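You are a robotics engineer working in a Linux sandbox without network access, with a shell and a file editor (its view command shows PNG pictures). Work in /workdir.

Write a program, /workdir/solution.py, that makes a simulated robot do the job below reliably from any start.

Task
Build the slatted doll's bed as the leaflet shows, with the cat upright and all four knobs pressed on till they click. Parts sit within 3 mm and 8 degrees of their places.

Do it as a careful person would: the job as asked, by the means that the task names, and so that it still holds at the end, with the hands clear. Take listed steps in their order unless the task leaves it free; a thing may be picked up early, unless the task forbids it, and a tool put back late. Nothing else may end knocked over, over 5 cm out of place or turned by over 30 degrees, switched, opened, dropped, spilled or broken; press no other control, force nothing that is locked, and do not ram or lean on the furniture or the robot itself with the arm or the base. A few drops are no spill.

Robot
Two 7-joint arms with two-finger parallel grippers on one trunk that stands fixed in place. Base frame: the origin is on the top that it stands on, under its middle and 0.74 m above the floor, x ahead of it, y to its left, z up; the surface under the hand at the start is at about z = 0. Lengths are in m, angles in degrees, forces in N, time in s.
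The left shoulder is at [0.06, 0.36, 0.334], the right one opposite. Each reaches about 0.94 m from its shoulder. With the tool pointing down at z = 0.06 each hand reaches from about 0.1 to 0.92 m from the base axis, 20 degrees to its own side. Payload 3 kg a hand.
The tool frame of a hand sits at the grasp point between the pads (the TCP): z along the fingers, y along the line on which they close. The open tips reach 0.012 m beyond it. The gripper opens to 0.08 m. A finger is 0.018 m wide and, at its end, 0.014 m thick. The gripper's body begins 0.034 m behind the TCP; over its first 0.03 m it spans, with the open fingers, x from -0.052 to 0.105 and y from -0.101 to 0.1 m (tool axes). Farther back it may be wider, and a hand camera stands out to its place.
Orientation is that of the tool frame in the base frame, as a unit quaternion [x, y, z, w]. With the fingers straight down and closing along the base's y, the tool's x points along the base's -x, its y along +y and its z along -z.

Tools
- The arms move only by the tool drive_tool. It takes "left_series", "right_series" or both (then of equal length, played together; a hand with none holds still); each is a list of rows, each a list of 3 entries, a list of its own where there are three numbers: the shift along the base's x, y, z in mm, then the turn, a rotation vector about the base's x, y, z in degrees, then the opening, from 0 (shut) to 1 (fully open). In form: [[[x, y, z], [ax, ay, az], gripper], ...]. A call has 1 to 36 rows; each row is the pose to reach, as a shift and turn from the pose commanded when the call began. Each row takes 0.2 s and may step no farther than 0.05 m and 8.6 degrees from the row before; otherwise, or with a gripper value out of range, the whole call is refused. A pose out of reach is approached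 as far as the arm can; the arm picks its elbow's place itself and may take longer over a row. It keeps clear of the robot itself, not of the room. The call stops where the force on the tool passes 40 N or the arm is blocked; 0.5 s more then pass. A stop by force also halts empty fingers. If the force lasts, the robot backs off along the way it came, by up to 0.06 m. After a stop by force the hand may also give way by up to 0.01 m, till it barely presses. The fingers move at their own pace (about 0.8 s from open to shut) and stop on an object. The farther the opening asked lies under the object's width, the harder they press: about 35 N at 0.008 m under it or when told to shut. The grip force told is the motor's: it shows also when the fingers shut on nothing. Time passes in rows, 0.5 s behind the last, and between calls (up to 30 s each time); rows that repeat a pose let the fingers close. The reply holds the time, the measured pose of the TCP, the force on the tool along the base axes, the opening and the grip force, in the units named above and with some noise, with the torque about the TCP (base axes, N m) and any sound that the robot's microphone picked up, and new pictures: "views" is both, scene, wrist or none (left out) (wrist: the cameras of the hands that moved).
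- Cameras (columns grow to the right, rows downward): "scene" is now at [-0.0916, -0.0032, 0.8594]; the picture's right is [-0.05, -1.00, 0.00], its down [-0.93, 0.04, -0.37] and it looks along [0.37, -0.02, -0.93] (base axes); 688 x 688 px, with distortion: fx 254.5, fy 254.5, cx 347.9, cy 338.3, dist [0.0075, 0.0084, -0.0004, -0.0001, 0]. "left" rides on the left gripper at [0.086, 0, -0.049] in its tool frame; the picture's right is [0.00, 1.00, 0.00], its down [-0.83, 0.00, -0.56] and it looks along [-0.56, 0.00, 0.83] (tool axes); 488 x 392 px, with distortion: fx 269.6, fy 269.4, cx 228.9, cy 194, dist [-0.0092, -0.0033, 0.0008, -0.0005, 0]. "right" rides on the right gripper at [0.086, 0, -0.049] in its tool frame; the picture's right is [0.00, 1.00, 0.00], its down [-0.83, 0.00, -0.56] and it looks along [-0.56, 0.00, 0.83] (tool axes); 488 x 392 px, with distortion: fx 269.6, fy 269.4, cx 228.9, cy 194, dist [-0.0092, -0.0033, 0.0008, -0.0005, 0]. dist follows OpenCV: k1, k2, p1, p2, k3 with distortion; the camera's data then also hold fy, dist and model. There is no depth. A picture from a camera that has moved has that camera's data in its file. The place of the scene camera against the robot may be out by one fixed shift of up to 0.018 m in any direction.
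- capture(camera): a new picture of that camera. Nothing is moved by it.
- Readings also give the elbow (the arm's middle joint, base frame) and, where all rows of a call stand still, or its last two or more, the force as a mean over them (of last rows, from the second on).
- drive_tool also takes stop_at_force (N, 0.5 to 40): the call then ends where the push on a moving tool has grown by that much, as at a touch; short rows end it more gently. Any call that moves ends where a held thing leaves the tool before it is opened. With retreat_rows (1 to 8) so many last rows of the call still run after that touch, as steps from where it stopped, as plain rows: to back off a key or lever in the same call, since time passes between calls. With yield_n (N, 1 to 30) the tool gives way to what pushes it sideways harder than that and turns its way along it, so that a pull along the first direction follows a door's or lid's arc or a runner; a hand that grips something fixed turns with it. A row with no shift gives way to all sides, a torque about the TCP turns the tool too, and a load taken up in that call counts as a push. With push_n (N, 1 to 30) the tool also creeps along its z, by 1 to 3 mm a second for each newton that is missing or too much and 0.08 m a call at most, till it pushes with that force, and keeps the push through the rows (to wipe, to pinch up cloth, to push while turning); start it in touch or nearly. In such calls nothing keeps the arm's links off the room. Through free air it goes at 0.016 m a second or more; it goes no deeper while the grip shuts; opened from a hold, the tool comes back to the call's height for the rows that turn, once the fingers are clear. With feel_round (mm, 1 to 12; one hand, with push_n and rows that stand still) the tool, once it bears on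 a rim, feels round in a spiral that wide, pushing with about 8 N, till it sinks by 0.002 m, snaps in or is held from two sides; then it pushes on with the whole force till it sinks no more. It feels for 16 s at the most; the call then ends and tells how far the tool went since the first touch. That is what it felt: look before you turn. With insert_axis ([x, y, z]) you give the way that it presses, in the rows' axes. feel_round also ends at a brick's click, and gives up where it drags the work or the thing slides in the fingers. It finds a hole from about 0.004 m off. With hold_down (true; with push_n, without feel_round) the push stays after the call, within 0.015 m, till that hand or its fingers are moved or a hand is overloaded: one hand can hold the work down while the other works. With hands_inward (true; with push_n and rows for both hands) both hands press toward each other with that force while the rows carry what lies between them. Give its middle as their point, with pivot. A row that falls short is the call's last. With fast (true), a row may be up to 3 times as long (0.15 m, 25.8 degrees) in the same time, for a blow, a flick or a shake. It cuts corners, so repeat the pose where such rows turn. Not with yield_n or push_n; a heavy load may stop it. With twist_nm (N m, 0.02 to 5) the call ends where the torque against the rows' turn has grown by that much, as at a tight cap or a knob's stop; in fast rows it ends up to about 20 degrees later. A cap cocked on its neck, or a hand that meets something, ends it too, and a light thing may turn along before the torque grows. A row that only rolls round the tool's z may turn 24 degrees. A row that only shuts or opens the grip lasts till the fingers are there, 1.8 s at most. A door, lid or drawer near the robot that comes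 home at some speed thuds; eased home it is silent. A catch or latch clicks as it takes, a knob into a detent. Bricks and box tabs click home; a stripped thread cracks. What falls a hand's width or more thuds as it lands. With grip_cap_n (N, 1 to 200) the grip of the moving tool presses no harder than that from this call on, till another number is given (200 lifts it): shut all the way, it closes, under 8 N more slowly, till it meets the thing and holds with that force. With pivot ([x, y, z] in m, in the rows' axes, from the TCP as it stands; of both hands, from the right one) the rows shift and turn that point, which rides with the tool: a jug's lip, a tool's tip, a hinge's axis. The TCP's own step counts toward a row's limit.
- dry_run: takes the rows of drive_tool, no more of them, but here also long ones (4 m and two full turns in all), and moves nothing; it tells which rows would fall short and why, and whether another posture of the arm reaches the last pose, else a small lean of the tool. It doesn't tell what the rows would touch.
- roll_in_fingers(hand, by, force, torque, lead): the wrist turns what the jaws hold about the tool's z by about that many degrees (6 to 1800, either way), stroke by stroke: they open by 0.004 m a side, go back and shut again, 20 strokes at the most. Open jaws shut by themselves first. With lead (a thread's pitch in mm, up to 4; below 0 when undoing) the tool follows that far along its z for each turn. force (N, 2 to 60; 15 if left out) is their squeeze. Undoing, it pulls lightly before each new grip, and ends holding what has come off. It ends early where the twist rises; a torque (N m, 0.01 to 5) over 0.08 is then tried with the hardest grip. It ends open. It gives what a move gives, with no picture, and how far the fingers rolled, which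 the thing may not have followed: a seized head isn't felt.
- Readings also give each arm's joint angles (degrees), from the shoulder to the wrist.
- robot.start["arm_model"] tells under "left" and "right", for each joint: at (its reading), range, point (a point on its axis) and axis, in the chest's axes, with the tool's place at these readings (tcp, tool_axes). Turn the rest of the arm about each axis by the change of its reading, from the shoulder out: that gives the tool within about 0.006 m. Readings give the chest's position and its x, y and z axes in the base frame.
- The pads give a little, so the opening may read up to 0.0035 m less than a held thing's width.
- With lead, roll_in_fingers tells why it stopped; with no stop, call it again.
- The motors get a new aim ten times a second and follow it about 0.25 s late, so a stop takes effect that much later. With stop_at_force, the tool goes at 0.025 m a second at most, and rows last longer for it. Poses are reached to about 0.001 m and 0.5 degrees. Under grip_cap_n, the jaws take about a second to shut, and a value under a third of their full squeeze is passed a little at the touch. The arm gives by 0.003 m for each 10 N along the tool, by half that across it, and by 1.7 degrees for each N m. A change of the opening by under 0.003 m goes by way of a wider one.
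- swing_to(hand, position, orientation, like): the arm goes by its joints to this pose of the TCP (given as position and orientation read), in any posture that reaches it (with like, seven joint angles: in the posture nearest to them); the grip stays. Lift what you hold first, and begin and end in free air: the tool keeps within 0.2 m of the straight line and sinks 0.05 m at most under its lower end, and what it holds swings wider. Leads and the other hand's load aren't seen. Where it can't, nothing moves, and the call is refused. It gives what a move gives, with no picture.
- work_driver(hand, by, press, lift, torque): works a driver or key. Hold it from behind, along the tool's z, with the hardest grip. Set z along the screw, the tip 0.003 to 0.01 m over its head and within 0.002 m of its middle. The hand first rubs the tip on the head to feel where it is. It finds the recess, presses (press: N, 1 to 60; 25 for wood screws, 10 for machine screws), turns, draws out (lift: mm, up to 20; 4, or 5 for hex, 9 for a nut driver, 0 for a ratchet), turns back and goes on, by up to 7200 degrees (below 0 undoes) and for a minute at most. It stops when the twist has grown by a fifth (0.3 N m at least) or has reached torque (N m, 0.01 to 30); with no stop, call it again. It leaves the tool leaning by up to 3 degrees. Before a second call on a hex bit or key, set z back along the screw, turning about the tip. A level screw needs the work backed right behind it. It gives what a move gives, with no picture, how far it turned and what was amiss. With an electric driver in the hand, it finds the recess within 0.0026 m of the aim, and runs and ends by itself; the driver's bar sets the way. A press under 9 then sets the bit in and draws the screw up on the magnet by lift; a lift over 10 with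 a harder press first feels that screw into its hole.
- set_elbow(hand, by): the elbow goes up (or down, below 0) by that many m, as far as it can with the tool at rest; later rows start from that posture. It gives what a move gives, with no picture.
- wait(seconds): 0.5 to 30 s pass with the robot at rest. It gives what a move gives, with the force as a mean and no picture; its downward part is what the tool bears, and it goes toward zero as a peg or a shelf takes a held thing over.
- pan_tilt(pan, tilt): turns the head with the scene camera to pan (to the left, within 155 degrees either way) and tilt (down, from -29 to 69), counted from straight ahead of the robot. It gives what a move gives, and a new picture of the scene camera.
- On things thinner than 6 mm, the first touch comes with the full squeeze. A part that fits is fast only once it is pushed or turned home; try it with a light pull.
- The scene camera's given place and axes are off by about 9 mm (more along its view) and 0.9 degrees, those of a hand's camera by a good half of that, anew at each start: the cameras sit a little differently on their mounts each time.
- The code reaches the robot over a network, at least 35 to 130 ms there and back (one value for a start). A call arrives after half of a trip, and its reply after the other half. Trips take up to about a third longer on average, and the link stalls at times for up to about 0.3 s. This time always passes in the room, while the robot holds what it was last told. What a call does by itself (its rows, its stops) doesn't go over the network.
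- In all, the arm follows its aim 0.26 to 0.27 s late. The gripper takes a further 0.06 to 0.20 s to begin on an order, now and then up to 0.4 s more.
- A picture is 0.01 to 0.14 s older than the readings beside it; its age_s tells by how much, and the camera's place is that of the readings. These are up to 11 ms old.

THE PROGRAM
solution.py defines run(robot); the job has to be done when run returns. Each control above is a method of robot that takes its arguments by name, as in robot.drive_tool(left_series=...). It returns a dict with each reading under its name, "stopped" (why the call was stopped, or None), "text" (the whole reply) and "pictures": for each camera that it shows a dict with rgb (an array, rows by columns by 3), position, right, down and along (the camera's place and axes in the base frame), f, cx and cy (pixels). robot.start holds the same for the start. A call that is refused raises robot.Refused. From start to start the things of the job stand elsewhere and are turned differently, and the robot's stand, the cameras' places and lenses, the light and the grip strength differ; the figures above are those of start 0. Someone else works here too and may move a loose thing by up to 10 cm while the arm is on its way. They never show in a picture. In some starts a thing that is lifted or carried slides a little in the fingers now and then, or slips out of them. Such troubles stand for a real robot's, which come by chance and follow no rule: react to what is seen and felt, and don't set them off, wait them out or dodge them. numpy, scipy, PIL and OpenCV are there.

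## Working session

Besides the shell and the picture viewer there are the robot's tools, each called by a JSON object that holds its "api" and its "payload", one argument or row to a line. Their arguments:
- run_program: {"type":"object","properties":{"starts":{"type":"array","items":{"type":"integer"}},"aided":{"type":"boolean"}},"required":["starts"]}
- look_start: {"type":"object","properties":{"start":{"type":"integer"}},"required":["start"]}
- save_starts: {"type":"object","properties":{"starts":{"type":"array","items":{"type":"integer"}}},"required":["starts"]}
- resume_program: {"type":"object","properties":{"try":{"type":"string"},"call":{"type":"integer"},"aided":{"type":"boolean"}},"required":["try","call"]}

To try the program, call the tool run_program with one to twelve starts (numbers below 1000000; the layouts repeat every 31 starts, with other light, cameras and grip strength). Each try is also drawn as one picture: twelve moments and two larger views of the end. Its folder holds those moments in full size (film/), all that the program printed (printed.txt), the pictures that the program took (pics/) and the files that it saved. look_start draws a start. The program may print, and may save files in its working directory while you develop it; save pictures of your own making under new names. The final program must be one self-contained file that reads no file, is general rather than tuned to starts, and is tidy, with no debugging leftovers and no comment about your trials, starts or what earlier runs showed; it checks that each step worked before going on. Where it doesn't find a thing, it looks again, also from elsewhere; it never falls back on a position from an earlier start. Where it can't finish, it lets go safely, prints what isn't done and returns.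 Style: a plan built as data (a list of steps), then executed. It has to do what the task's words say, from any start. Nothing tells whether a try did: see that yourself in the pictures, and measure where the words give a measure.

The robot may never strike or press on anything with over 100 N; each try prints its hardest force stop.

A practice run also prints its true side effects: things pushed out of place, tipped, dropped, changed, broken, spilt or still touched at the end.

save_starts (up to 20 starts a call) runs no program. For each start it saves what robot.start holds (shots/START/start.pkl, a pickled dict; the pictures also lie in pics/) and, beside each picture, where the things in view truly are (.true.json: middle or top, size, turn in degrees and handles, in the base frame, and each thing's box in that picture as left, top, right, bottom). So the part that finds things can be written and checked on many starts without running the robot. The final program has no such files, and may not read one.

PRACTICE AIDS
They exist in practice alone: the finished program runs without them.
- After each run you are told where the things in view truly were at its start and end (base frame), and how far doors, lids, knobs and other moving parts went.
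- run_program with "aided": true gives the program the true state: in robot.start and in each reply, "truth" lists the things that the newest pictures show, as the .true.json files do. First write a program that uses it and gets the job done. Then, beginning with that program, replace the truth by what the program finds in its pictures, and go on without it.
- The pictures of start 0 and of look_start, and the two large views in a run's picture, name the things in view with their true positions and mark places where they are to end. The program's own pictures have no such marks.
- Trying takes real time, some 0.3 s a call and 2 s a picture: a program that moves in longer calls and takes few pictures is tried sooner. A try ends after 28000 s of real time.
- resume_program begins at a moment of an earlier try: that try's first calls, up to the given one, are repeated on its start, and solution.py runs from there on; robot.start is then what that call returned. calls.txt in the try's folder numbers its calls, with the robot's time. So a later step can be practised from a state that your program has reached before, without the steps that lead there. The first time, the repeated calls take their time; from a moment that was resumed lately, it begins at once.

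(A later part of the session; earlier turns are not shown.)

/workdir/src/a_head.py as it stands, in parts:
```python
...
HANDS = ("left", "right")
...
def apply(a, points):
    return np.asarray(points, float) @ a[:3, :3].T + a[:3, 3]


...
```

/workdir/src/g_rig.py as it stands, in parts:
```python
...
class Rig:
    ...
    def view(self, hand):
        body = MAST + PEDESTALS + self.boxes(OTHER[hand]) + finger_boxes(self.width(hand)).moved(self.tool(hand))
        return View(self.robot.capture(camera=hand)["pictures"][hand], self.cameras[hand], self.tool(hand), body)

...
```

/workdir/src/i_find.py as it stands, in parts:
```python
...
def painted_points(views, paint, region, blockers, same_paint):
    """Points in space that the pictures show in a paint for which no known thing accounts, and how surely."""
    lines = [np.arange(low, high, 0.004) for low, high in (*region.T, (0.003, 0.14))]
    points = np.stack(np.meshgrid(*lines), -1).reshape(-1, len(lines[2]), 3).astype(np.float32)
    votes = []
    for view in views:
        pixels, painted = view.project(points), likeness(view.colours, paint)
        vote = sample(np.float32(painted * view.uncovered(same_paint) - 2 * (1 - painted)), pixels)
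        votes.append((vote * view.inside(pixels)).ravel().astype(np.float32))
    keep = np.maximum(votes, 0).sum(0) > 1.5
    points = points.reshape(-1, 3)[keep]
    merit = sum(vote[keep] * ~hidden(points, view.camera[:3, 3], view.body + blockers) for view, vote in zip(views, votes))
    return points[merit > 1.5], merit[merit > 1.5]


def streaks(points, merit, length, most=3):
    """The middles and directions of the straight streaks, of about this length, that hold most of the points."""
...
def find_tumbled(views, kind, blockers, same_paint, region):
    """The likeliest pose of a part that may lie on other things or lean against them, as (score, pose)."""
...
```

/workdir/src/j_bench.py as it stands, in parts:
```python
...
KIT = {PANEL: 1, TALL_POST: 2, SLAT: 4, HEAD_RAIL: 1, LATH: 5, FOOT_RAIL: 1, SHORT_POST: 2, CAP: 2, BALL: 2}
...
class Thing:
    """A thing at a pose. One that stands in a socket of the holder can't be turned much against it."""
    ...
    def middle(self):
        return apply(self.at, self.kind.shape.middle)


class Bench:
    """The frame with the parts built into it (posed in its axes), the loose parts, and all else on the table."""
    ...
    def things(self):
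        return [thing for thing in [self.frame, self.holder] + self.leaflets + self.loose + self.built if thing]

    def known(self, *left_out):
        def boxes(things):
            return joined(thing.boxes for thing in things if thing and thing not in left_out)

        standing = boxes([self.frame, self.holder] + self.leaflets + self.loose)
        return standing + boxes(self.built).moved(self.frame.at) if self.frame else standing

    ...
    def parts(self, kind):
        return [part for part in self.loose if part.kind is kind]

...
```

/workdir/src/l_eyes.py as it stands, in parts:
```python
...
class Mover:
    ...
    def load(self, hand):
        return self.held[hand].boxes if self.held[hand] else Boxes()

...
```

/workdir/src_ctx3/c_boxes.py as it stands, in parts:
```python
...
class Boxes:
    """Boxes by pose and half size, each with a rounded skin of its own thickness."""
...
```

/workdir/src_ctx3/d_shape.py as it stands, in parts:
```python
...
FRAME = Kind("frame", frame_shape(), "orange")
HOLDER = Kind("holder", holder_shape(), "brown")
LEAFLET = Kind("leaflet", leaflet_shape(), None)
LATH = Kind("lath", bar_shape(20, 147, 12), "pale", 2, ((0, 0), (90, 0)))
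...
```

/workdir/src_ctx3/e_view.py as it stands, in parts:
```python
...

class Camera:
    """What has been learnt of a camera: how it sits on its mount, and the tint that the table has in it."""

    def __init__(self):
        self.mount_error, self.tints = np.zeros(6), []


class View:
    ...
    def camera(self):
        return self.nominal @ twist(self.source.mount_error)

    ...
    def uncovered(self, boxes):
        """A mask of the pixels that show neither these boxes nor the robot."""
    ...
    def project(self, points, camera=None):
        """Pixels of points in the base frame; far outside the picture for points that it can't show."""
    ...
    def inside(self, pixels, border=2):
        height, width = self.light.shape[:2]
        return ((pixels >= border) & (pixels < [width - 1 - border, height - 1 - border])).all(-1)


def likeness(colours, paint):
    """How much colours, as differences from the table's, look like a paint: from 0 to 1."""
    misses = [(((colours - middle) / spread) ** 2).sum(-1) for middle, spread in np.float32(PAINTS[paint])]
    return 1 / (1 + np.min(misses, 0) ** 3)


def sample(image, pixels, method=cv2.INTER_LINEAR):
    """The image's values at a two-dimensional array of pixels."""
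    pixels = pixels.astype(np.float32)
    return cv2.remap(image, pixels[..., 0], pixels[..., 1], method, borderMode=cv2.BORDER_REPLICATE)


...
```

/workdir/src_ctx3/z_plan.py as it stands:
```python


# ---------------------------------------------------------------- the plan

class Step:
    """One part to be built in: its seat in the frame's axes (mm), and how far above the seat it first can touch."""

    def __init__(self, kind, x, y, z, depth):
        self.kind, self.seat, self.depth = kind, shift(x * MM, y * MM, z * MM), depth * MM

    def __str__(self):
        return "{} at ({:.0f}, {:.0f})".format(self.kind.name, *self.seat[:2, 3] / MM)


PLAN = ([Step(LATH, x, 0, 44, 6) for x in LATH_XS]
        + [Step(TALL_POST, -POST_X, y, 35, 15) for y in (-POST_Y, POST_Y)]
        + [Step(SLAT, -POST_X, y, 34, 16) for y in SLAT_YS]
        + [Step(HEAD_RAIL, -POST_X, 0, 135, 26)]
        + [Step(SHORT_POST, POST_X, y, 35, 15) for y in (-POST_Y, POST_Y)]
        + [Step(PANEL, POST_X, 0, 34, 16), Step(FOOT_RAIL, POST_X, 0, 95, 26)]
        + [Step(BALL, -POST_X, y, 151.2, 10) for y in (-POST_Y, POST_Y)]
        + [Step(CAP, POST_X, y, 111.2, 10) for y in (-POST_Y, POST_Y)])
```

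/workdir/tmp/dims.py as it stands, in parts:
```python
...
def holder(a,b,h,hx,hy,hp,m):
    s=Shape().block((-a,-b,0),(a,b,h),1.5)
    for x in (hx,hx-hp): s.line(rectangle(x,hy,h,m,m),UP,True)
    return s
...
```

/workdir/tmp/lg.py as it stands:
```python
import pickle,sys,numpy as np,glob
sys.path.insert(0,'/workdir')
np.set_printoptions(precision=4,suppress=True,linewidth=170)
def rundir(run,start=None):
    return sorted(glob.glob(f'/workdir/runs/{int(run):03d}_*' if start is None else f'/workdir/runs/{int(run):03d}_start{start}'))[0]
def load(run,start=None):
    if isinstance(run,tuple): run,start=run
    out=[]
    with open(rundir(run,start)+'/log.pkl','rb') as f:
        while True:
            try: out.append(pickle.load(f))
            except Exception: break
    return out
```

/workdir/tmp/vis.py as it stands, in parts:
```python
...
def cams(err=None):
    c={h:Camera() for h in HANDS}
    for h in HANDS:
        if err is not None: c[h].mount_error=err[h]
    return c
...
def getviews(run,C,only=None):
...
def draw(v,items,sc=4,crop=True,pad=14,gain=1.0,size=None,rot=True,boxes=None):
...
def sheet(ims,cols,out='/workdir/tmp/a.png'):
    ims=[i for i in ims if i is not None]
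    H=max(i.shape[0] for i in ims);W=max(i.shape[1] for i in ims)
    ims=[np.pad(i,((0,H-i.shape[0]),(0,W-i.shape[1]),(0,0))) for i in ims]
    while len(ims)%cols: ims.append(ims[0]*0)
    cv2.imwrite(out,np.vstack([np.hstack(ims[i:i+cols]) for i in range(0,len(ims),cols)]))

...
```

```bash
cd /workdir; for s in 1 3 5 6; do echo "== $s"; cut -c1-230 runs/028_start$s/log.txt | grep -v '^$' | head -24; done
```

```text
== 1
calibrated 0.98 8 85.6
lath [-40.   0.] l 86 c5.0 seen 0.72 p0.93 s1.0 [0.  0.2] seen 0.61 p0.86 s0.8 [-0.9  0.6] w-0.2 
 ! Dropped('left') 121.8 [ 0.283 -0.009  0.092]
lath [0. 0.] r 131 c4.1 seen 0.05 p0.02 s0.8 [5.3 3.3]
 ! Misplaced('a lath is not where it was') 145.9 [ 0.322 -0.004  0.091]
  gone lath 0.29 [ 0.322 -0.005  0.006]
  gone lath 0.39 [ 0.3   -0.397  0.006]
  gone ball knob 0.41 [0.466 0.101 0.017]
  tumbled lath 0.0 
  tumbled ball knob 0.41 (array([0.466, 0.101, 0.017]), array([ 0.02, -0.  ,  1.  ]))
  whole table
lath [-40.   0.] l 215 c1.6 seen 0.65 p0.88 s1.0 [-4.   0.3] lead seen 0.69 p0.89 s1.0 [3.7 0.5] w-0.7 
 ! Dropped('left') 253.8 [ 0.357 -0.066  0.14 ]
lath [0. 0.] r 264 c0.7 seen 0.05 p0.03 s1.0 [ 0.7 -3.3]
 ! Misplaced('a lath is not where it was') 277.7 [ 0.339 -0.029  0.092]
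lath [40.  0.] l 285 c1.7 seen 0.14 p0.36 s1.0 [-2.2 -5.6]
 ! Misplaced('a lath is not where it was') 299.2 [ 0.343 -0.034  0.091]
lath [40.  0.] l 306 c1.7 seen 0.16 p0.37 s1.0 [-0.7 -5.9]
 ! Misplaced('a lath is not where it was') 313.0 [ 0.347 -0.035  0.091]
lath [0. 0.] r 320 c1.7 seen 0.07 p0.06 s0.9 [-0.6  0.2]
 ! Misplaced('a lath is not where it was') 333.9 [ 0.352 -0.032  0.091]
lath [40.  0.] l 341 c1.7 seen 0.15 p0.39 s0.9 [-3. -6.]
 ! Misplaced('a lath is not where it was') 355.0 [ 0.353 -0.034  0.091]
lath [40.  0.] l 363 c1.7 seen 0.19 p0.38 s1.0 [-0.5 -6.2]
== 3
calibrated 0.98 8 90.4
lath [40.  0.] r 90 c3.1 seen 0.71 p0.92 s1.0 [-0.4  0.4] seen 0.85 p0.91 s1.0 [-0.  -0.1] w-0.8 
 ! Dropped('right') 134.4 [0.29  0.131 0.092]
lath [40.  0.] r 144 c2.3 seen 0.10 p0.46 s0.9 [-3.4  5. ]
 ! Misplaced('a lath is not where it was') 153.4 [0.311 0.129 0.092]
lath [40.  0.] r 161 c2.3 seen 0.11 p0.45 s0.9 [3.7 5.3]
 ! Misplaced('a lath is not where it was') 168.6 [0.308 0.13  0.091]
lath [40.  0.] r 176 c2.3 seen 0.13 p0.51 s0.8 [-2.6  5.1]
 ! Misplaced('a lath is not where it was') 183.8 [0.302 0.129 0.091]
lath [40.  0.] r 191 c2.3 seen 0.07 p0.18 s0.8 [ 0.1 -2.7]
 ! Misplaced('a lath is not where it was') 198.6 [0.297 0.129 0.091]
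lath [40.  0.] r 206 c2.3 seen 0.13 p0.47 s0.8 [0.1 3.7]
 ! Misplaced('a lath is not where it was') 214.4 [0.297 0.13  0.091]
lath [40.  0.] r 222 c2.3 seen 0.13 p0.45 s0.8 [-0.9  3.3]
 ! Misplaced('a lath is not where it was') 231.1 [0.298 0.13  0.091]
lath [40.  0.] r 239 c2.3 seen 0.13 p0.48 s0.8 [-0.7  4. ]
 ! Misplaced('a lath is not where it was') 247.6 [0.296 0.13  0.091]
lath [40.  0.] r 255 c2.3 seen 0.13 p0.46 s0.8 [0.2 3.5]
 ! Misplaced('a lath is not where it was') 262.6 [0.296 0.13  0.091]
lath [40.  0.] r 270 c2.3 seen 0.12 p0.46 s0.8 [-0.4  3.6]
 ! Misplaced('a lath is not where it was') 277.9 [0.297 0.13  0.091]
lath [40.  0.] r 285 c2.3 seen 0.12 p0.45 s0.8 [5.1 1.2]
 ! Misplaced('a lath is not where it was') 293.6 [0.297 0.13  0.091]
lath [40.  0.] r 301 c2.3 seen 0.14 p0.45 s0.8 [0.3 3.3]
== 5
calibrated 0.98 8 78.3
lath [-40.   0.] l 78 c4.0 seen 0.82 p0.75 s0.8 [-0.3  0.2] seen 0.66 p0.91 s1.0 [0.1 0.1] w-0.6 
 ! Dropped('left') 114.7 [ 0.261 -0.07   0.094]
lath [-40.   0.] l 122 c1.9 seen 0.11 p0.26 s1.0 [-2.2 -1.7]
 ! Misplaced('a lath is not where it was') 130.9 [ 0.253 -0.072  0.091]
lath [-40.   0.] l 138 c1.9 seen 0.11 p0.26 s1.0 [-3.8 -1.4]
 ! Misplaced('a lath is not where it was') 145.4 [ 0.25  -0.072  0.091]
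lath [-40.   0.] l 152 c1.9 seen 0.06 p0.07 s1.0 [-2.5  5.2]
 ! Misplaced('a lath is not where it was') 159.9 [ 0.253 -0.073  0.091]
lath [-40.   0.] l 167 c1.9 seen 0.11 p0.28 s1.0 [-3.  -2.4]
 ! Misplaced('a lath is not where it was') 174.3 [ 0.253 -0.072  0.091]
lath [-40.   0.] l 181 c1.9 seen 0.10 p0.30 s1.0 [-3.  -2.1]
 ! Misplaced('a lath is not where it was') 188.6 [ 0.253 -0.072  0.091]
lath [-40.   0.] l 195 c1.9 seen 0.11 p0.26 s1.0 [-2.8 -1.7]
 ! Misplaced('a lath is not where it was') 204.1 [ 0.253 -0.072  0.091]
lath [-40.   0.] l 211 c1.9 seen 0.12 p0.29 s1.0 [-1.9 -4.9]
 ! Misplaced('a lath is not where it was') 220.4 [ 0.253 -0.071  0.091]
lath [-40.   0.] l 227 c1.9 seen 0.09 p0.25 s1.0 [-2.6 -1.6]
 ! Misplaced('a lath is not where it was') 235.9 [ 0.252 -0.072  0.091]
lath [-40.   0.] l 243 c1.9 seen 0.10 p0.24 s1.0 [ 0.2 -0.8]
 ! Misplaced('a lath is not where it was') 250.4 [ 0.252 -0.072  0.091]
lath [-40.   0.] l 257 c1.8 seen 0.11 p0.27 s1.0 [ 0.2 -1.6]
 ! Misplaced('a lath is not where it was') 264.9 [ 0.253 -0.071  0.091]
lath [-40.   0.] l 272 c1.9 seen 0.11 p0.26 s1.0 [-0.2 -0.6]
== 6
calibrated 0.98 8 79.3
lath [0. 0.] r 79 c7.2 seen 0.66 p0.92 s1.0 [0.2 0. ] seen 0.71 p0.91 s1.0 [ 0.3 -0.1] w-0.9  | frame 0.97 [0.2 0. ] 0.04 > [ 0.1 -0.4  0.1] 
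lath [40.  0.] l 127 c8.6 seen 0.63 p0.71 s0.8 [-0.1  0.5] lead seen 0.77 p0.86 s0.8 [-0.7 -0.2] lead w-1.1  lead
 ! Dropped('left') 166.1 [ 0.108 -0.178  0.292]
  gone short post 0.18 [ 0.181 -0.088  0.043]
  gone short post 0.04 [ 0.123 -0.005  0.043]
lath [-40.   0.] l 176 c4.8 seen 0.57 p0.78 s0.8 [0.3 0.3] seen 0.73 p0.94 s1.0 [ 0.6 -2.3] w-0.6  | frame 0.97 [-0.1 -0.2] 0.07 > [-0.5  0.4  0.6] 
lath [40.  0.] l 202 c3.3 seen 0.78 p0.92 s1.0 [-0.5  0. ] lead lead seen 0.74 p0.93 s1.0 [ 1.8 -0.4] w-0.9  lead lead | frame 0.94 [-0.2 -0. ] 0.01 > [-0.   0.2  0.4] 
lath [80.  0.] l 250 c9.3 seen 0.51 p0.43 s1.0 [ 0.1 -0.3] lead seen 0.79 p0.85 s1.0 [0.2 0.3] lead w-0.9  lead
 ! Dropped('left') 278.0 [ 0.311 -0.255  0.135]
lath [-80.   0.] r 288 c11.8 seen 0.77 p0.91 s1.0 [-0.6  0. ] seen 0.66 p0.89 s1.0 [0.2 0.2] w-0.3  lead | frame 0.95 [-0.1  0.3] 0.03 > [ 0.7 -0.7  6.3] feel 6 [-2.6 -0.5  0.6] 
 ! Trouble('no hand can bring a lath to its seat') 333.6 [ 0.346 -0.051  0.088]
 ! Trouble('no hand can bring a lath to its seat') 333.6 [ 0.346 -0.051  0.088]
 ! Trouble('no hand can bring a lath to its seat') 333.6 [ 0.346 -0.051  0.088]
 ! Trouble('no hand can bring a lath to its seat') 333.6 [ 0.346 -0.051  0.088]
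 ! Trouble('no hand can bring a lath to its seat') 333.6 [ 0.346 -0.051  0.088]
 ! Trouble('no hand can bring a lath to its seat') 333.6 [ 0.346 -0.051  0.088]
 ! Trouble('no hand can bring a lath to its seat') 333.6 [ 0.346 -0.051  0.088]
 ! Trouble('no hand can bring a lath to its seat') 333.6 [ 0.346 -0.051  0.088]
 ! Trouble('no hand can bring a lath to its seat') 333.6 [ 0.346 -0.051  0.088]
 ! Trouble('no hand can bring a lath to its seat') 333.6 [ 0.346 -0.051  0.088]
 ! Trouble('no hand can bring a lath to its seat') 333.6 [ 0.346 -0.051  0.088]
 ! Trouble('no hand can bring a lath to its seat') 333.6 [ 0.346 -0.051  0.088]
 ! Trouble('no hand can bring a lath to its seat') 333.6 [ 0.346 -0.051  0.088]
```

```bash
cd /workdir/tmp && cat > k1.py <<'E'
from vis import *
import time
exec(open('/workdir/src/z_plan.py').read())
K={k.name:k for k in KIT}
def state(run,s):
    d=pickle.load(open(rundir(run,s)+'/stock.pkl','rb')); B=Bench(); B.frame=Thing(FRAME,d['frame']); B.holder=Thing(HOLDER,d['holder']); B.unseen=Boxes()
    B.leaflets=[Thing(LEAFLET,a) for a in d['leaflets']]; B.loose=[Thing(K[n],a) for n,a in d['loose']]; B.clutter=Boxes(*d['clutter'])
    C=cams(); V=getviews((run,s),C)
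    for h in HANDS: C[h].mount_error,C[h].tints=d['cams'][h]
    return B,V
def near(B,kind,xy): return min(B.parts(kind),key=lambda p:np.linalg.norm(p.middle[:2]-xy))
if __name__=='__main__':
    B,V=state(28,1)
    for v in V:
        if 120<v.r['t']<215: print(v.call,v.name,v.r['t'],v.camera[:3,3].round(2),v.camera[:3,2].round(2))
    B.loose.remove(near(B,LATH,(.175,-.034)))
    W=[v for v in V if 146<v.r['t']<180][:6]
    VERBOSE=2
    reg=np.array([.322,-.004])+np.array([[-.25],[.25]])
    same=B.known(*(t for t in B.things() if t.kind.paint!='pale'))
    t=time.time(); P,m=painted_points(W,'pale',reg,B.known(),same); print(len(P),time.time()-t)
    print(streaks(P,m,.147),time.time()-t)
    sc,at=find_tumbled(W,LATH,B.known(),same,reg); print(sc,at,time.time()-t)
    sheet([draw(v,[(LATH.shape,at,B.known())],size=420) for v in W],3)
E
python k1.py
```

```text
66 left 126.7 [ 0.35 -0.01  0.36] [-0.16  0.   -0.99]
68 left 130.9 [ 0.37 -0.01  0.36] [-0.26  0.   -0.96]
74 right 145.9 [ 0.3  -0.08  0.14] [ 0.16  0.47 -0.87]
76 right 148.1 [ 0.23 -0.01  0.34] [ 0.26  0.01 -0.97]
78 right 152.5 [ 0.41 -0.    0.34] [-0.26 -0.01 -0.97]
80 right 154.9 [ 0.44 -0.12  0.25] [-0.41  0.39 -0.82]
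82 right 158.3 [ 0.21 -0.12  0.25] [ 0.4   0.41 -0.82]
84 right 161.1 [0.24 0.07 0.28] [ 0.28 -0.27 -0.92]
86 right 168.2 [0.44 0.11 0.25] [-0.4  -0.41 -0.82]
91 left 180.1 [0.26 0.1  0.43] [ 0.27  0.   -0.96]
93 left 182.3 [0.26 0.4  0.43] [ 0.27  0.   -0.96]
95 left 184.6 [0.26 0.7  0.43] [ 0.27  0.   -0.96]
97 left 188.8 [0.36 0.85 0.46] [-0.18 -0.   -0.98]
99 left 190.9 [0.43 0.48 0.43] [-0.35  0.15 -0.93]
101 left 198.5 [0.43 0.18 0.43] [-0.35  0.16 -0.92]
104 right 204.2 [ 0.26 -0.5   0.41] [ 0.26  0.01 -0.97]
106 right 206.5 [ 0.26 -0.2   0.41] [ 0.26  0.01 -0.97]
108 right 211.0 [ 0.45 -0.05  0.41] [-0.37 -0.01 -0.93]
110 right 213.0 [ 0.45 -0.35  0.41] [-0.37 -0.01 -0.93]
30 0.2785012722015381
[(array([ 0.3431, -0.0108,  0.0315]), array([-0.8356,  0.4837,  0.2604]))] 0.2878916263580322
0.0 None 1.3509819507598877Traceback (most recent call last):
  File "/workdir/tmp/k1.py", line 24, in <module>
    sheet([draw(v,[(LATH.shape,at,B.known())],size=420) for v in W],3)
           ~~~~^^^^^^^^^^^^^^^^^^^^^^^^^^^^^^^^^^^^^^^^
  File "/workdir/tmp/vis.py", line 27, in draw
    P,uv,n=visible_edges(v,shape,at,bl); allp.append(uv)
           ~~~~~~~~~~~~~^^^^^^^^^^^^^^^
  File "<string>", line 598, in visible_edges
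  File "<string>", line 60, in inverse
TypeError: 'NoneType' object is not subscriptable
```

```bash
cd /workdir/tmp && cat > k2.py <<'E'
from k1 import *
B,V=state(28,1)
B.loose.remove(near(B,LATH,(.175,-.034)))
W=[v for v in V if 146<v.r['t']<180][:6]
same=B.known(*(t for t in B.things() if t.kind.paint!='pale'))
ims=[]
for v in W:
    c=v.project(np.array([.326,-.004,.034])).astype(int); sl=(slice(max(c[1]-90,0),c[1]+90),slice(max(c[0]-90,0),c[0]+90))
    ims.append(cv2.resize(np.hstack([v.rgb[...,::-1][sl],np.uint8(np.dstack([likeness(v.colours,'pale')*v.uncovered(same)]*3)*255)[sl]]),None,fx=1.5,fy=1.5))
sheet(ims,3)
E
python k2.py
```

```text
(no output)
```

View /workdir/tmp/a.png

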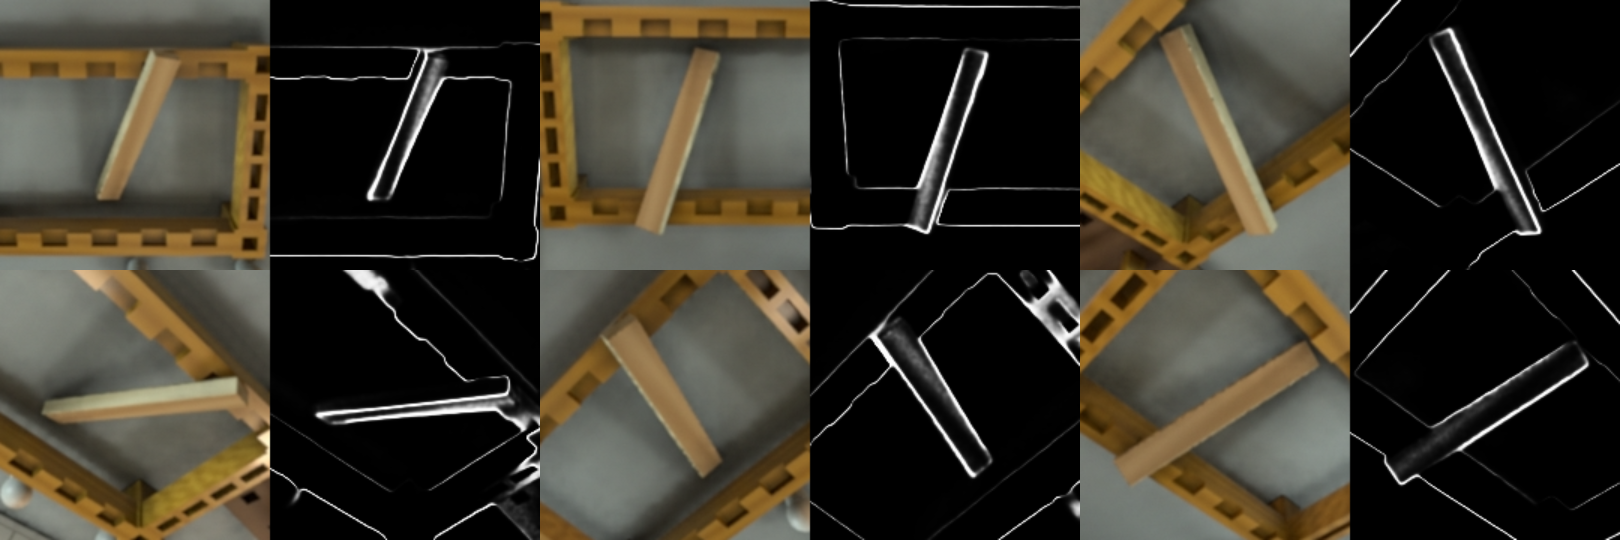

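```bash
cd /workdir/tmp && cat > k2.py <<'E'
from k1 import *
def cols(v,P):
    px=v.project(P); ok=v.inside(px); return np.median(sample(v.colours,px[None])[0][ok],0).round(2) if ok.any() else None
for s,mid,yaw,t0 in ((1,(.326,-.004,.034),81,146),(3,(.302,.13,.034),-96,135),(5,(.248,-.069,.032),-81,115),(6,(.313,-.299,.03),122,279)):
    B,V=state(28,s)
    W=[v for v in V if t0<v.r['t']][:5]
    for v in W:
        flat=[cols(v,apply(p.at,[(0,y,.012) for y in np.linspace(-.05,.05,9)])) for p in B.parts(LATH)[1:3]]
        P=np.array(mid)+np.outer(np.linspace(-.006,.006,5),[np.cos(np.radians(yaw+90)),np.sin(np.radians(yaw+90)),0])
        print(s,v.name[0],v.camera[:3,2].round(1),'tilted',cols(v,P),'flat',*flat,'frame',cols(v,apply(B.frame.at,[(x,y,.05) for x in np.linspace(-.1,.1,9) for y in(-.078,.078)])),'holder',cols(v,apply(B.holder.at,[(x,y,.018) for x in np.linspace(-.08,.08,9) for y in(-.03,.03)])))
E
python k2.py
```

```text
1 r [ 0.3  0.  -1. ] tilted [ 0.56 -0.77  0.3 ] flat None None frame [ 0.77 -1.59 -0.55] holder [ 0.64 -0.52 -1.38]
1 r [-0.3 -0.  -1. ] tilted [ 0.55 -0.75  0.4 ] flat None [ 0.37 -0.53  0.17] frame [ 0.8  -1.81 -0.65] holder [ 0.7  -0.65 -1.38]
1 r [-0.4  0.4 -0.8] tilted [ 0.56 -0.75  0.23] flat None None frame [ 0.81 -1.8  -0.72] holder [ 0.61 -0.64 -1.5 ]
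1 r [ 0.4  0.4 -0.8] tilted [ 0.42 -0.66  0.4 ] flat None None frame [ 0.7  -1.52 -0.46] holder [ 0.59 -0.5  -1.23]
1 r [ 0.3 -0.3 -0.9] tilted [ 0.56 -0.78  0.29] flat [ 0.22 -0.22  0.55] [ 0.25 -0.26  0.45] frame [ 0.78 -1.7  -0.54] holder [ 0.6  -0.55 -1.07]
3 r [ 0.3 -0.  -1. ] tilted [ 0.34 -0.66  0.78] flat [-0.01  0.01  0.09] [ 0.39 -0.56  0.28] frame [ 0.73 -1.45 -0.48] holder [ 0.7  -0.58 -1.44]
3 r [-0.3  0.  -1. ] tilted [ 0.35 -0.63  0.77] flat [-0.   -0.    0.09] [ 0.41 -0.59  0.24] frame [ 0.78 -1.6  -0.63] holder [ 0.69 -0.6  -1.5 ]
3 r [ 0.   0.5 -0.9] tilted [ 0.34 -0.6   0.67] flat [-0.01  0.01  0.05] None frame [ 0.76 -1.72 -0.56] holder None
3 r [ 0.3 -0.  -1. ] tilted [ 0.35 -0.66  0.75] flat [-0.   -0.    0.01] [ 0.39 -0.57  0.24] frame [ 0.74 -1.43 -0.51] holder [ 0.67 -0.58 -1.37]
3 r [-0.3  0.  -1. ] tilted [ 0.34 -0.62  0.81] flat [0.   0.   0.09] [ 0.4  -0.61  0.21] frame [ 0.77 -1.65 -0.62] holder [ 0.7  -0.6  -1.49]
5 l [ 0.3 -0.  -1. ] tilted [ 0.38 -0.6   0.37] flat None [ 0.  -0.   0.1] frame [ 0.77 -1.66 -0.4 ] holder [ 0.7  -0.61 -1.05]
5 l [-0.3  0.  -1. ] tilted [ 0.37 -0.59  0.44] flat None [ 0.   -0.01  0.11] frame [ 0.78 -1.83 -0.46] holder None
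5 l [ 0.1 -0.5 -0.9] tilted [ 0.32 -0.48  0.46] flat None [ 0.18 -0.09  1.56] frame [ 0.73 -1.64 -0.23] holder None
5 l [ 0.3 -0.  -1. ] tilted [ 0.38 -0.61  0.36] flat None [0.01 0.   0.12] frame [ 0.77 -1.67 -0.38] holder [ 0.7  -0.62 -1.1 ]
5 l [-0.3  0.  -1. ] tilted [ 0.38 -0.59  0.41] flat None [0.01 0.01 0.12] frame [ 0.78 -1.84 -0.46] holder None
6 r [-0.4  0.5 -0.8] tilted [ 0.34 -0.56  0.65] flat [-0.    0.    0.07] [ 0.38 -0.59  0.48] frame [ 0.77 -1.72 -0.73] holder [ 0.72 -0.59 -2.13]
6 r [ 0.  -0.1 -1. ] tilted None flat None [ 0.39 -0.6   0.22] frame None holder None
6 r [-0.5 -0.2 -0.8] tilted None flat None [ 0.42 -0.61  0.14] frame None holder None
6 r [-0.5 -0.2 -0.8] tilted None flat None [ 0.39 -0.59  0.25] frame None holder None
6 r [-0.6  0.  -0.8] tilted None flat None None frame [ 0.67 -1.29 -0.22] holder [ 0.72 -0.54 -2.21]
```

```bash
cd /workdir && python - <<'E'
def sub(f,a,b,n=1):
    s=open(f).read(); assert s.count(a)>=1,(f,a[:60]); open(f,'w').write(s.replace(a,b,n))
s=open('src/e_view.py').read()
a=s.index('\n\nPAINTS'); b=s.index('\n\nclass Camera')
s=s[:a]+'''PAINTS = {"table": [((0, 0, 0), (0.24, 0.3, 9))],
          "orange": [((0.76, -1.8, 0), (0.38, 0.9, 9))],
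          "brown": [((0.68, -0.5, -0.8), (0.2, 0.3, 1.5))],
          "purple": [((0.47, 0.65, 0), (0.35, 0.35, 9))],
          "pink": [((1.05, 0.22, 0), (0.45, 0.25, 9))],
          "pale": [((0.37, -0.55, 0.3), (0.17, 0.25, 1.5)), ((0.52, -0.74, 0.4), (0.16, 0.22, 0.8))],
          "white": [((0.13, -0.09, 1.0), (0.2, 0.2, 0.8)), ((0.29, -0.19, 0.2), (0.17, 0.17, 0.65))]}
'''+s[b:]
open('src/e_view.py','w').write(s)
sub('src/i_find.py','''        vote = sample(np.float32(painted * view.uncovered(same_paint) - 2 * (1 - painted)), pixels)
''','''        against = (1 - painted) * (0.6 + 1.4 * likeness(view.colours, "table"))
        vote = sample(np.float32(painted * view.uncovered(same_paint) - against), pixels)
''')
E
sed -n 1,16p src/e_view.py; cd tmp; python k1.py | tail -9
```

```text
# ---------------------------------------------------------------- pictures and fitting shapes to them

TO_LINEAR = ((np.arange(256) / 255) ** 2.2).astype(np.float32)
PAINTS = {"table": [((0, 0, 0), (0.24, 0.3, 9))],
          "orange": [((0.76, -1.8, 0), (0.38, 0.9, 9))],
          "brown": [((0.68, -0.5, -0.8), (0.2, 0.3, 1.5))],
          "purple": [((0.47, 0.65, 0), (0.35, 0.35, 9))],
          "pink": [((1.05, 0.22, 0), (0.45, 0.25, 9))],
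          "pale": [((0.37, -0.55, 0.3), (0.17, 0.25, 1.5)), ((0.52, -0.74, 0.4), (0.16, 0.22, 0.8))],
          "white": [((0.13, -0.09, 1.0), (0.2, 0.2, 0.8)), ((0.29, -0.19, 0.2), (0.17, 0.17, 0.65))]}


class Camera:
    """What has been learnt of a camera: how it sits on its mount, and the tint that the table has in it."""
99 left 190.9 [0.43 0.48 0.43] [-0.35  0.15 -0.93]
101 left 198.5 [0.43 0.18 0.43] [-0.35  0.16 -0.92]
104 right 204.2 [ 0.26 -0.5   0.41] [ 0.26  0.01 -0.97]
106 right 206.5 [ 0.26 -0.2   0.41] [ 0.26  0.01 -0.97]
108 right 211.0 [ 0.45 -0.05  0.41] [-0.37 -0.01 -0.93]
110 right 213.0 [ 0.45 -0.35  0.41] [-0.37 -0.01 -0.93]
1048 0.3680565357208252
[(array([ 0.3245, -0.0042,  0.0372]), array([-0.8684,  0.3084,  0.3882])), (array([ 0.3201, -0.0038,  0.0338]), array([-0.9301,  0.3145, -0.1896]))] 0.40152430534362793
0.0 None 2.463747262954712Traceback (most recent call last):
  File "/workdir/tmp/k1.py", line 24, in <module>
    sheet([draw(v,[(LATH.shape,at,B.known())],size=420) for v in W],3)
           ~~~~^^^^^^^^^^^^^^^^^^^^^^^^^^^^^^^^^^^^^^^^
  File "/workdir/tmp/vis.py", line 27, in draw
    P,uv,n=visible_edges(v,shape,at,bl); allp.append(uv)
           ~~~~~~~~~~~~~^^^^^^^^^^^^^^^
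  File "<string>", line 599, in visible_edges
  File "<string>", line 60, in inverse
TypeError: 'NoneType' object is not subscriptable
```

View /workdir/tmp/a.png

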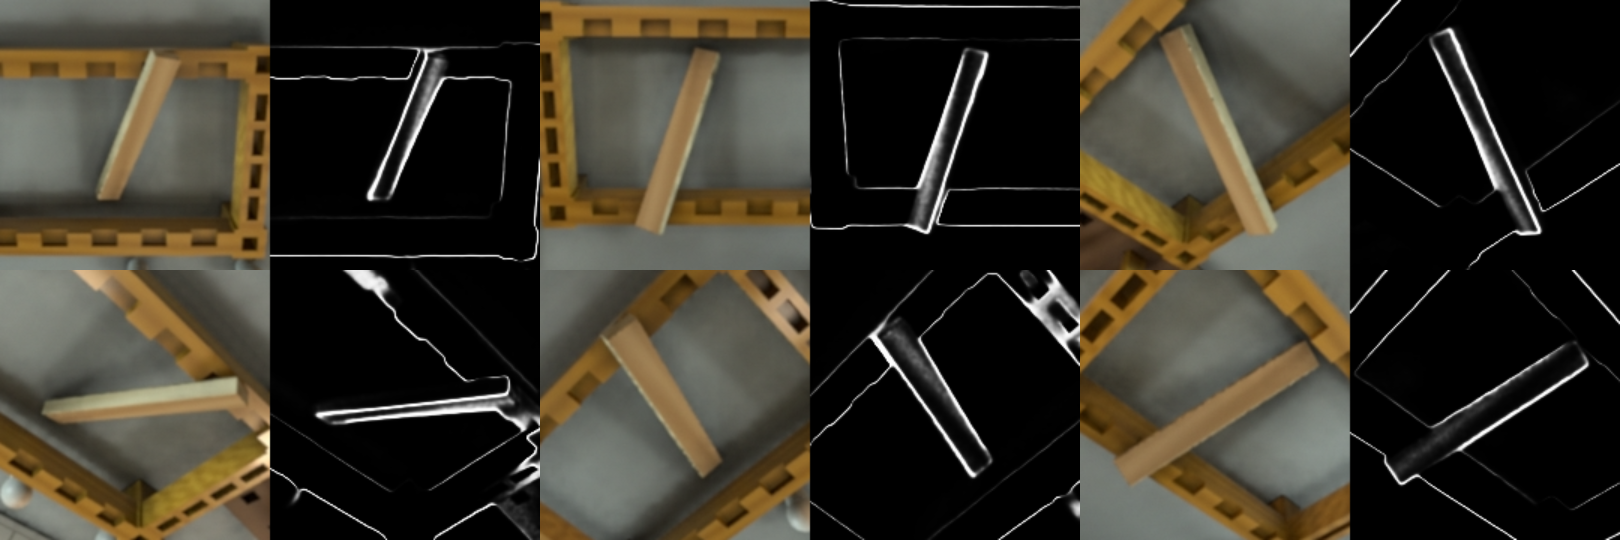

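```bash
cd /workdir/tmp && sed -i 's/^    VERBOSE=2/    import vis; vis.VERBOSE=2/; s/^    for v in V:$/    for v in V[:0]:/' k1.py && python k1.py 2>&1| head -12; grep -n "if some and" -A9 ../src/i_find.py
```

```text
1048 0.36363744735717773
[(array([ 0.3245, -0.0042,  0.0372]), array([-0.8684,  0.3084,  0.3882])), (array([ 0.3201, -0.0038,  0.0338]), array([-0.9301,  0.3145, -0.1896]))] 0.3982274532318115
    lath [ 0.321 -0.009  0.03 ] 0.85 agree 0.81 outline 0.86 paint 0.78 shown 5.0
    lath [ 0.325 -0.014  0.041] -0.42 agree 0.55 outline 0.50 paint 0.74 shown 5.0
    lath [ 0.326 -0.003  0.036] 0.42 agree 0.55 outline 0.48 paint 0.69 shown 5.0
    lath [ 0.314 -0.002  0.018] 0.91 agree 0.39 outline 0.36 paint 0.56 shown 4.0
    lath [ 0.317 -0.005  0.008] -0.16 agree 0.40 outline 0.33 paint 0.47 shown 4.2
    lath [0.322 0.005 0.006] 0.16 agree 0.40 outline 0.33 paint 0.51 shown 4.4
0.0 None 2.4842803478240967
Traceback (most recent call last):
  File "/workdir/tmp/k1.py", line 24, in <module>
    sheet([draw(v,[(LATH.shape,at,B.known())],size=420) for v in W],3)
190:            if some and not (flip and kind.alike == 2 and rest[2, 2] > 0.9):
191-                for first, reach, turn_reach in ((1, 0.012, 30 * is_long), (2, 0.012, 6), (0, 0.016, 6), (1, 0.004, 15 * is_long)):
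192-                    plane = pose(apply(at, shape.middle), np.roll(streak if is_long else np.eye(3), -first, 1))
193-                    at = search(some, shape, at, blockers, reach, turn_reach, plane=plane)[0]
194-                at, score = follow_freely(some, kind, at, blockers)
195-                if rest_height(kind, at) > -0.003 and gaps(shape.cores.moved(at), blockers).min() > -0.004:
196-                    found.append((score, at))
197-        if max(score for score, _ in found) > SURE:
198-            break
199-    return max(found, key=lambda item: item[0])
```

```bash
cd /workdir/tmp && sed -i 's/gaps(shape.cores.moved(at), blockers).min() > -0.004/gaps(shape.cores.moved(at), blockers).min() > -0.0075/' ../src/i_find.py && python k1.py 2>&1| tail -5
```

```text
    lath [ 0.326 -0.003  0.036] 0.42 agree 0.55 outline 0.48 paint 0.69 shown 5.0
0.8334635138015984 [[ 0.1577 -0.8807  0.4467  0.3214]
 [ 0.9074  0.3077  0.2863 -0.0085]
 [-0.3896  0.3602  0.8476  0.0295]
 [ 0.      0.      0.      1.    ]] 1.559131383895874
```

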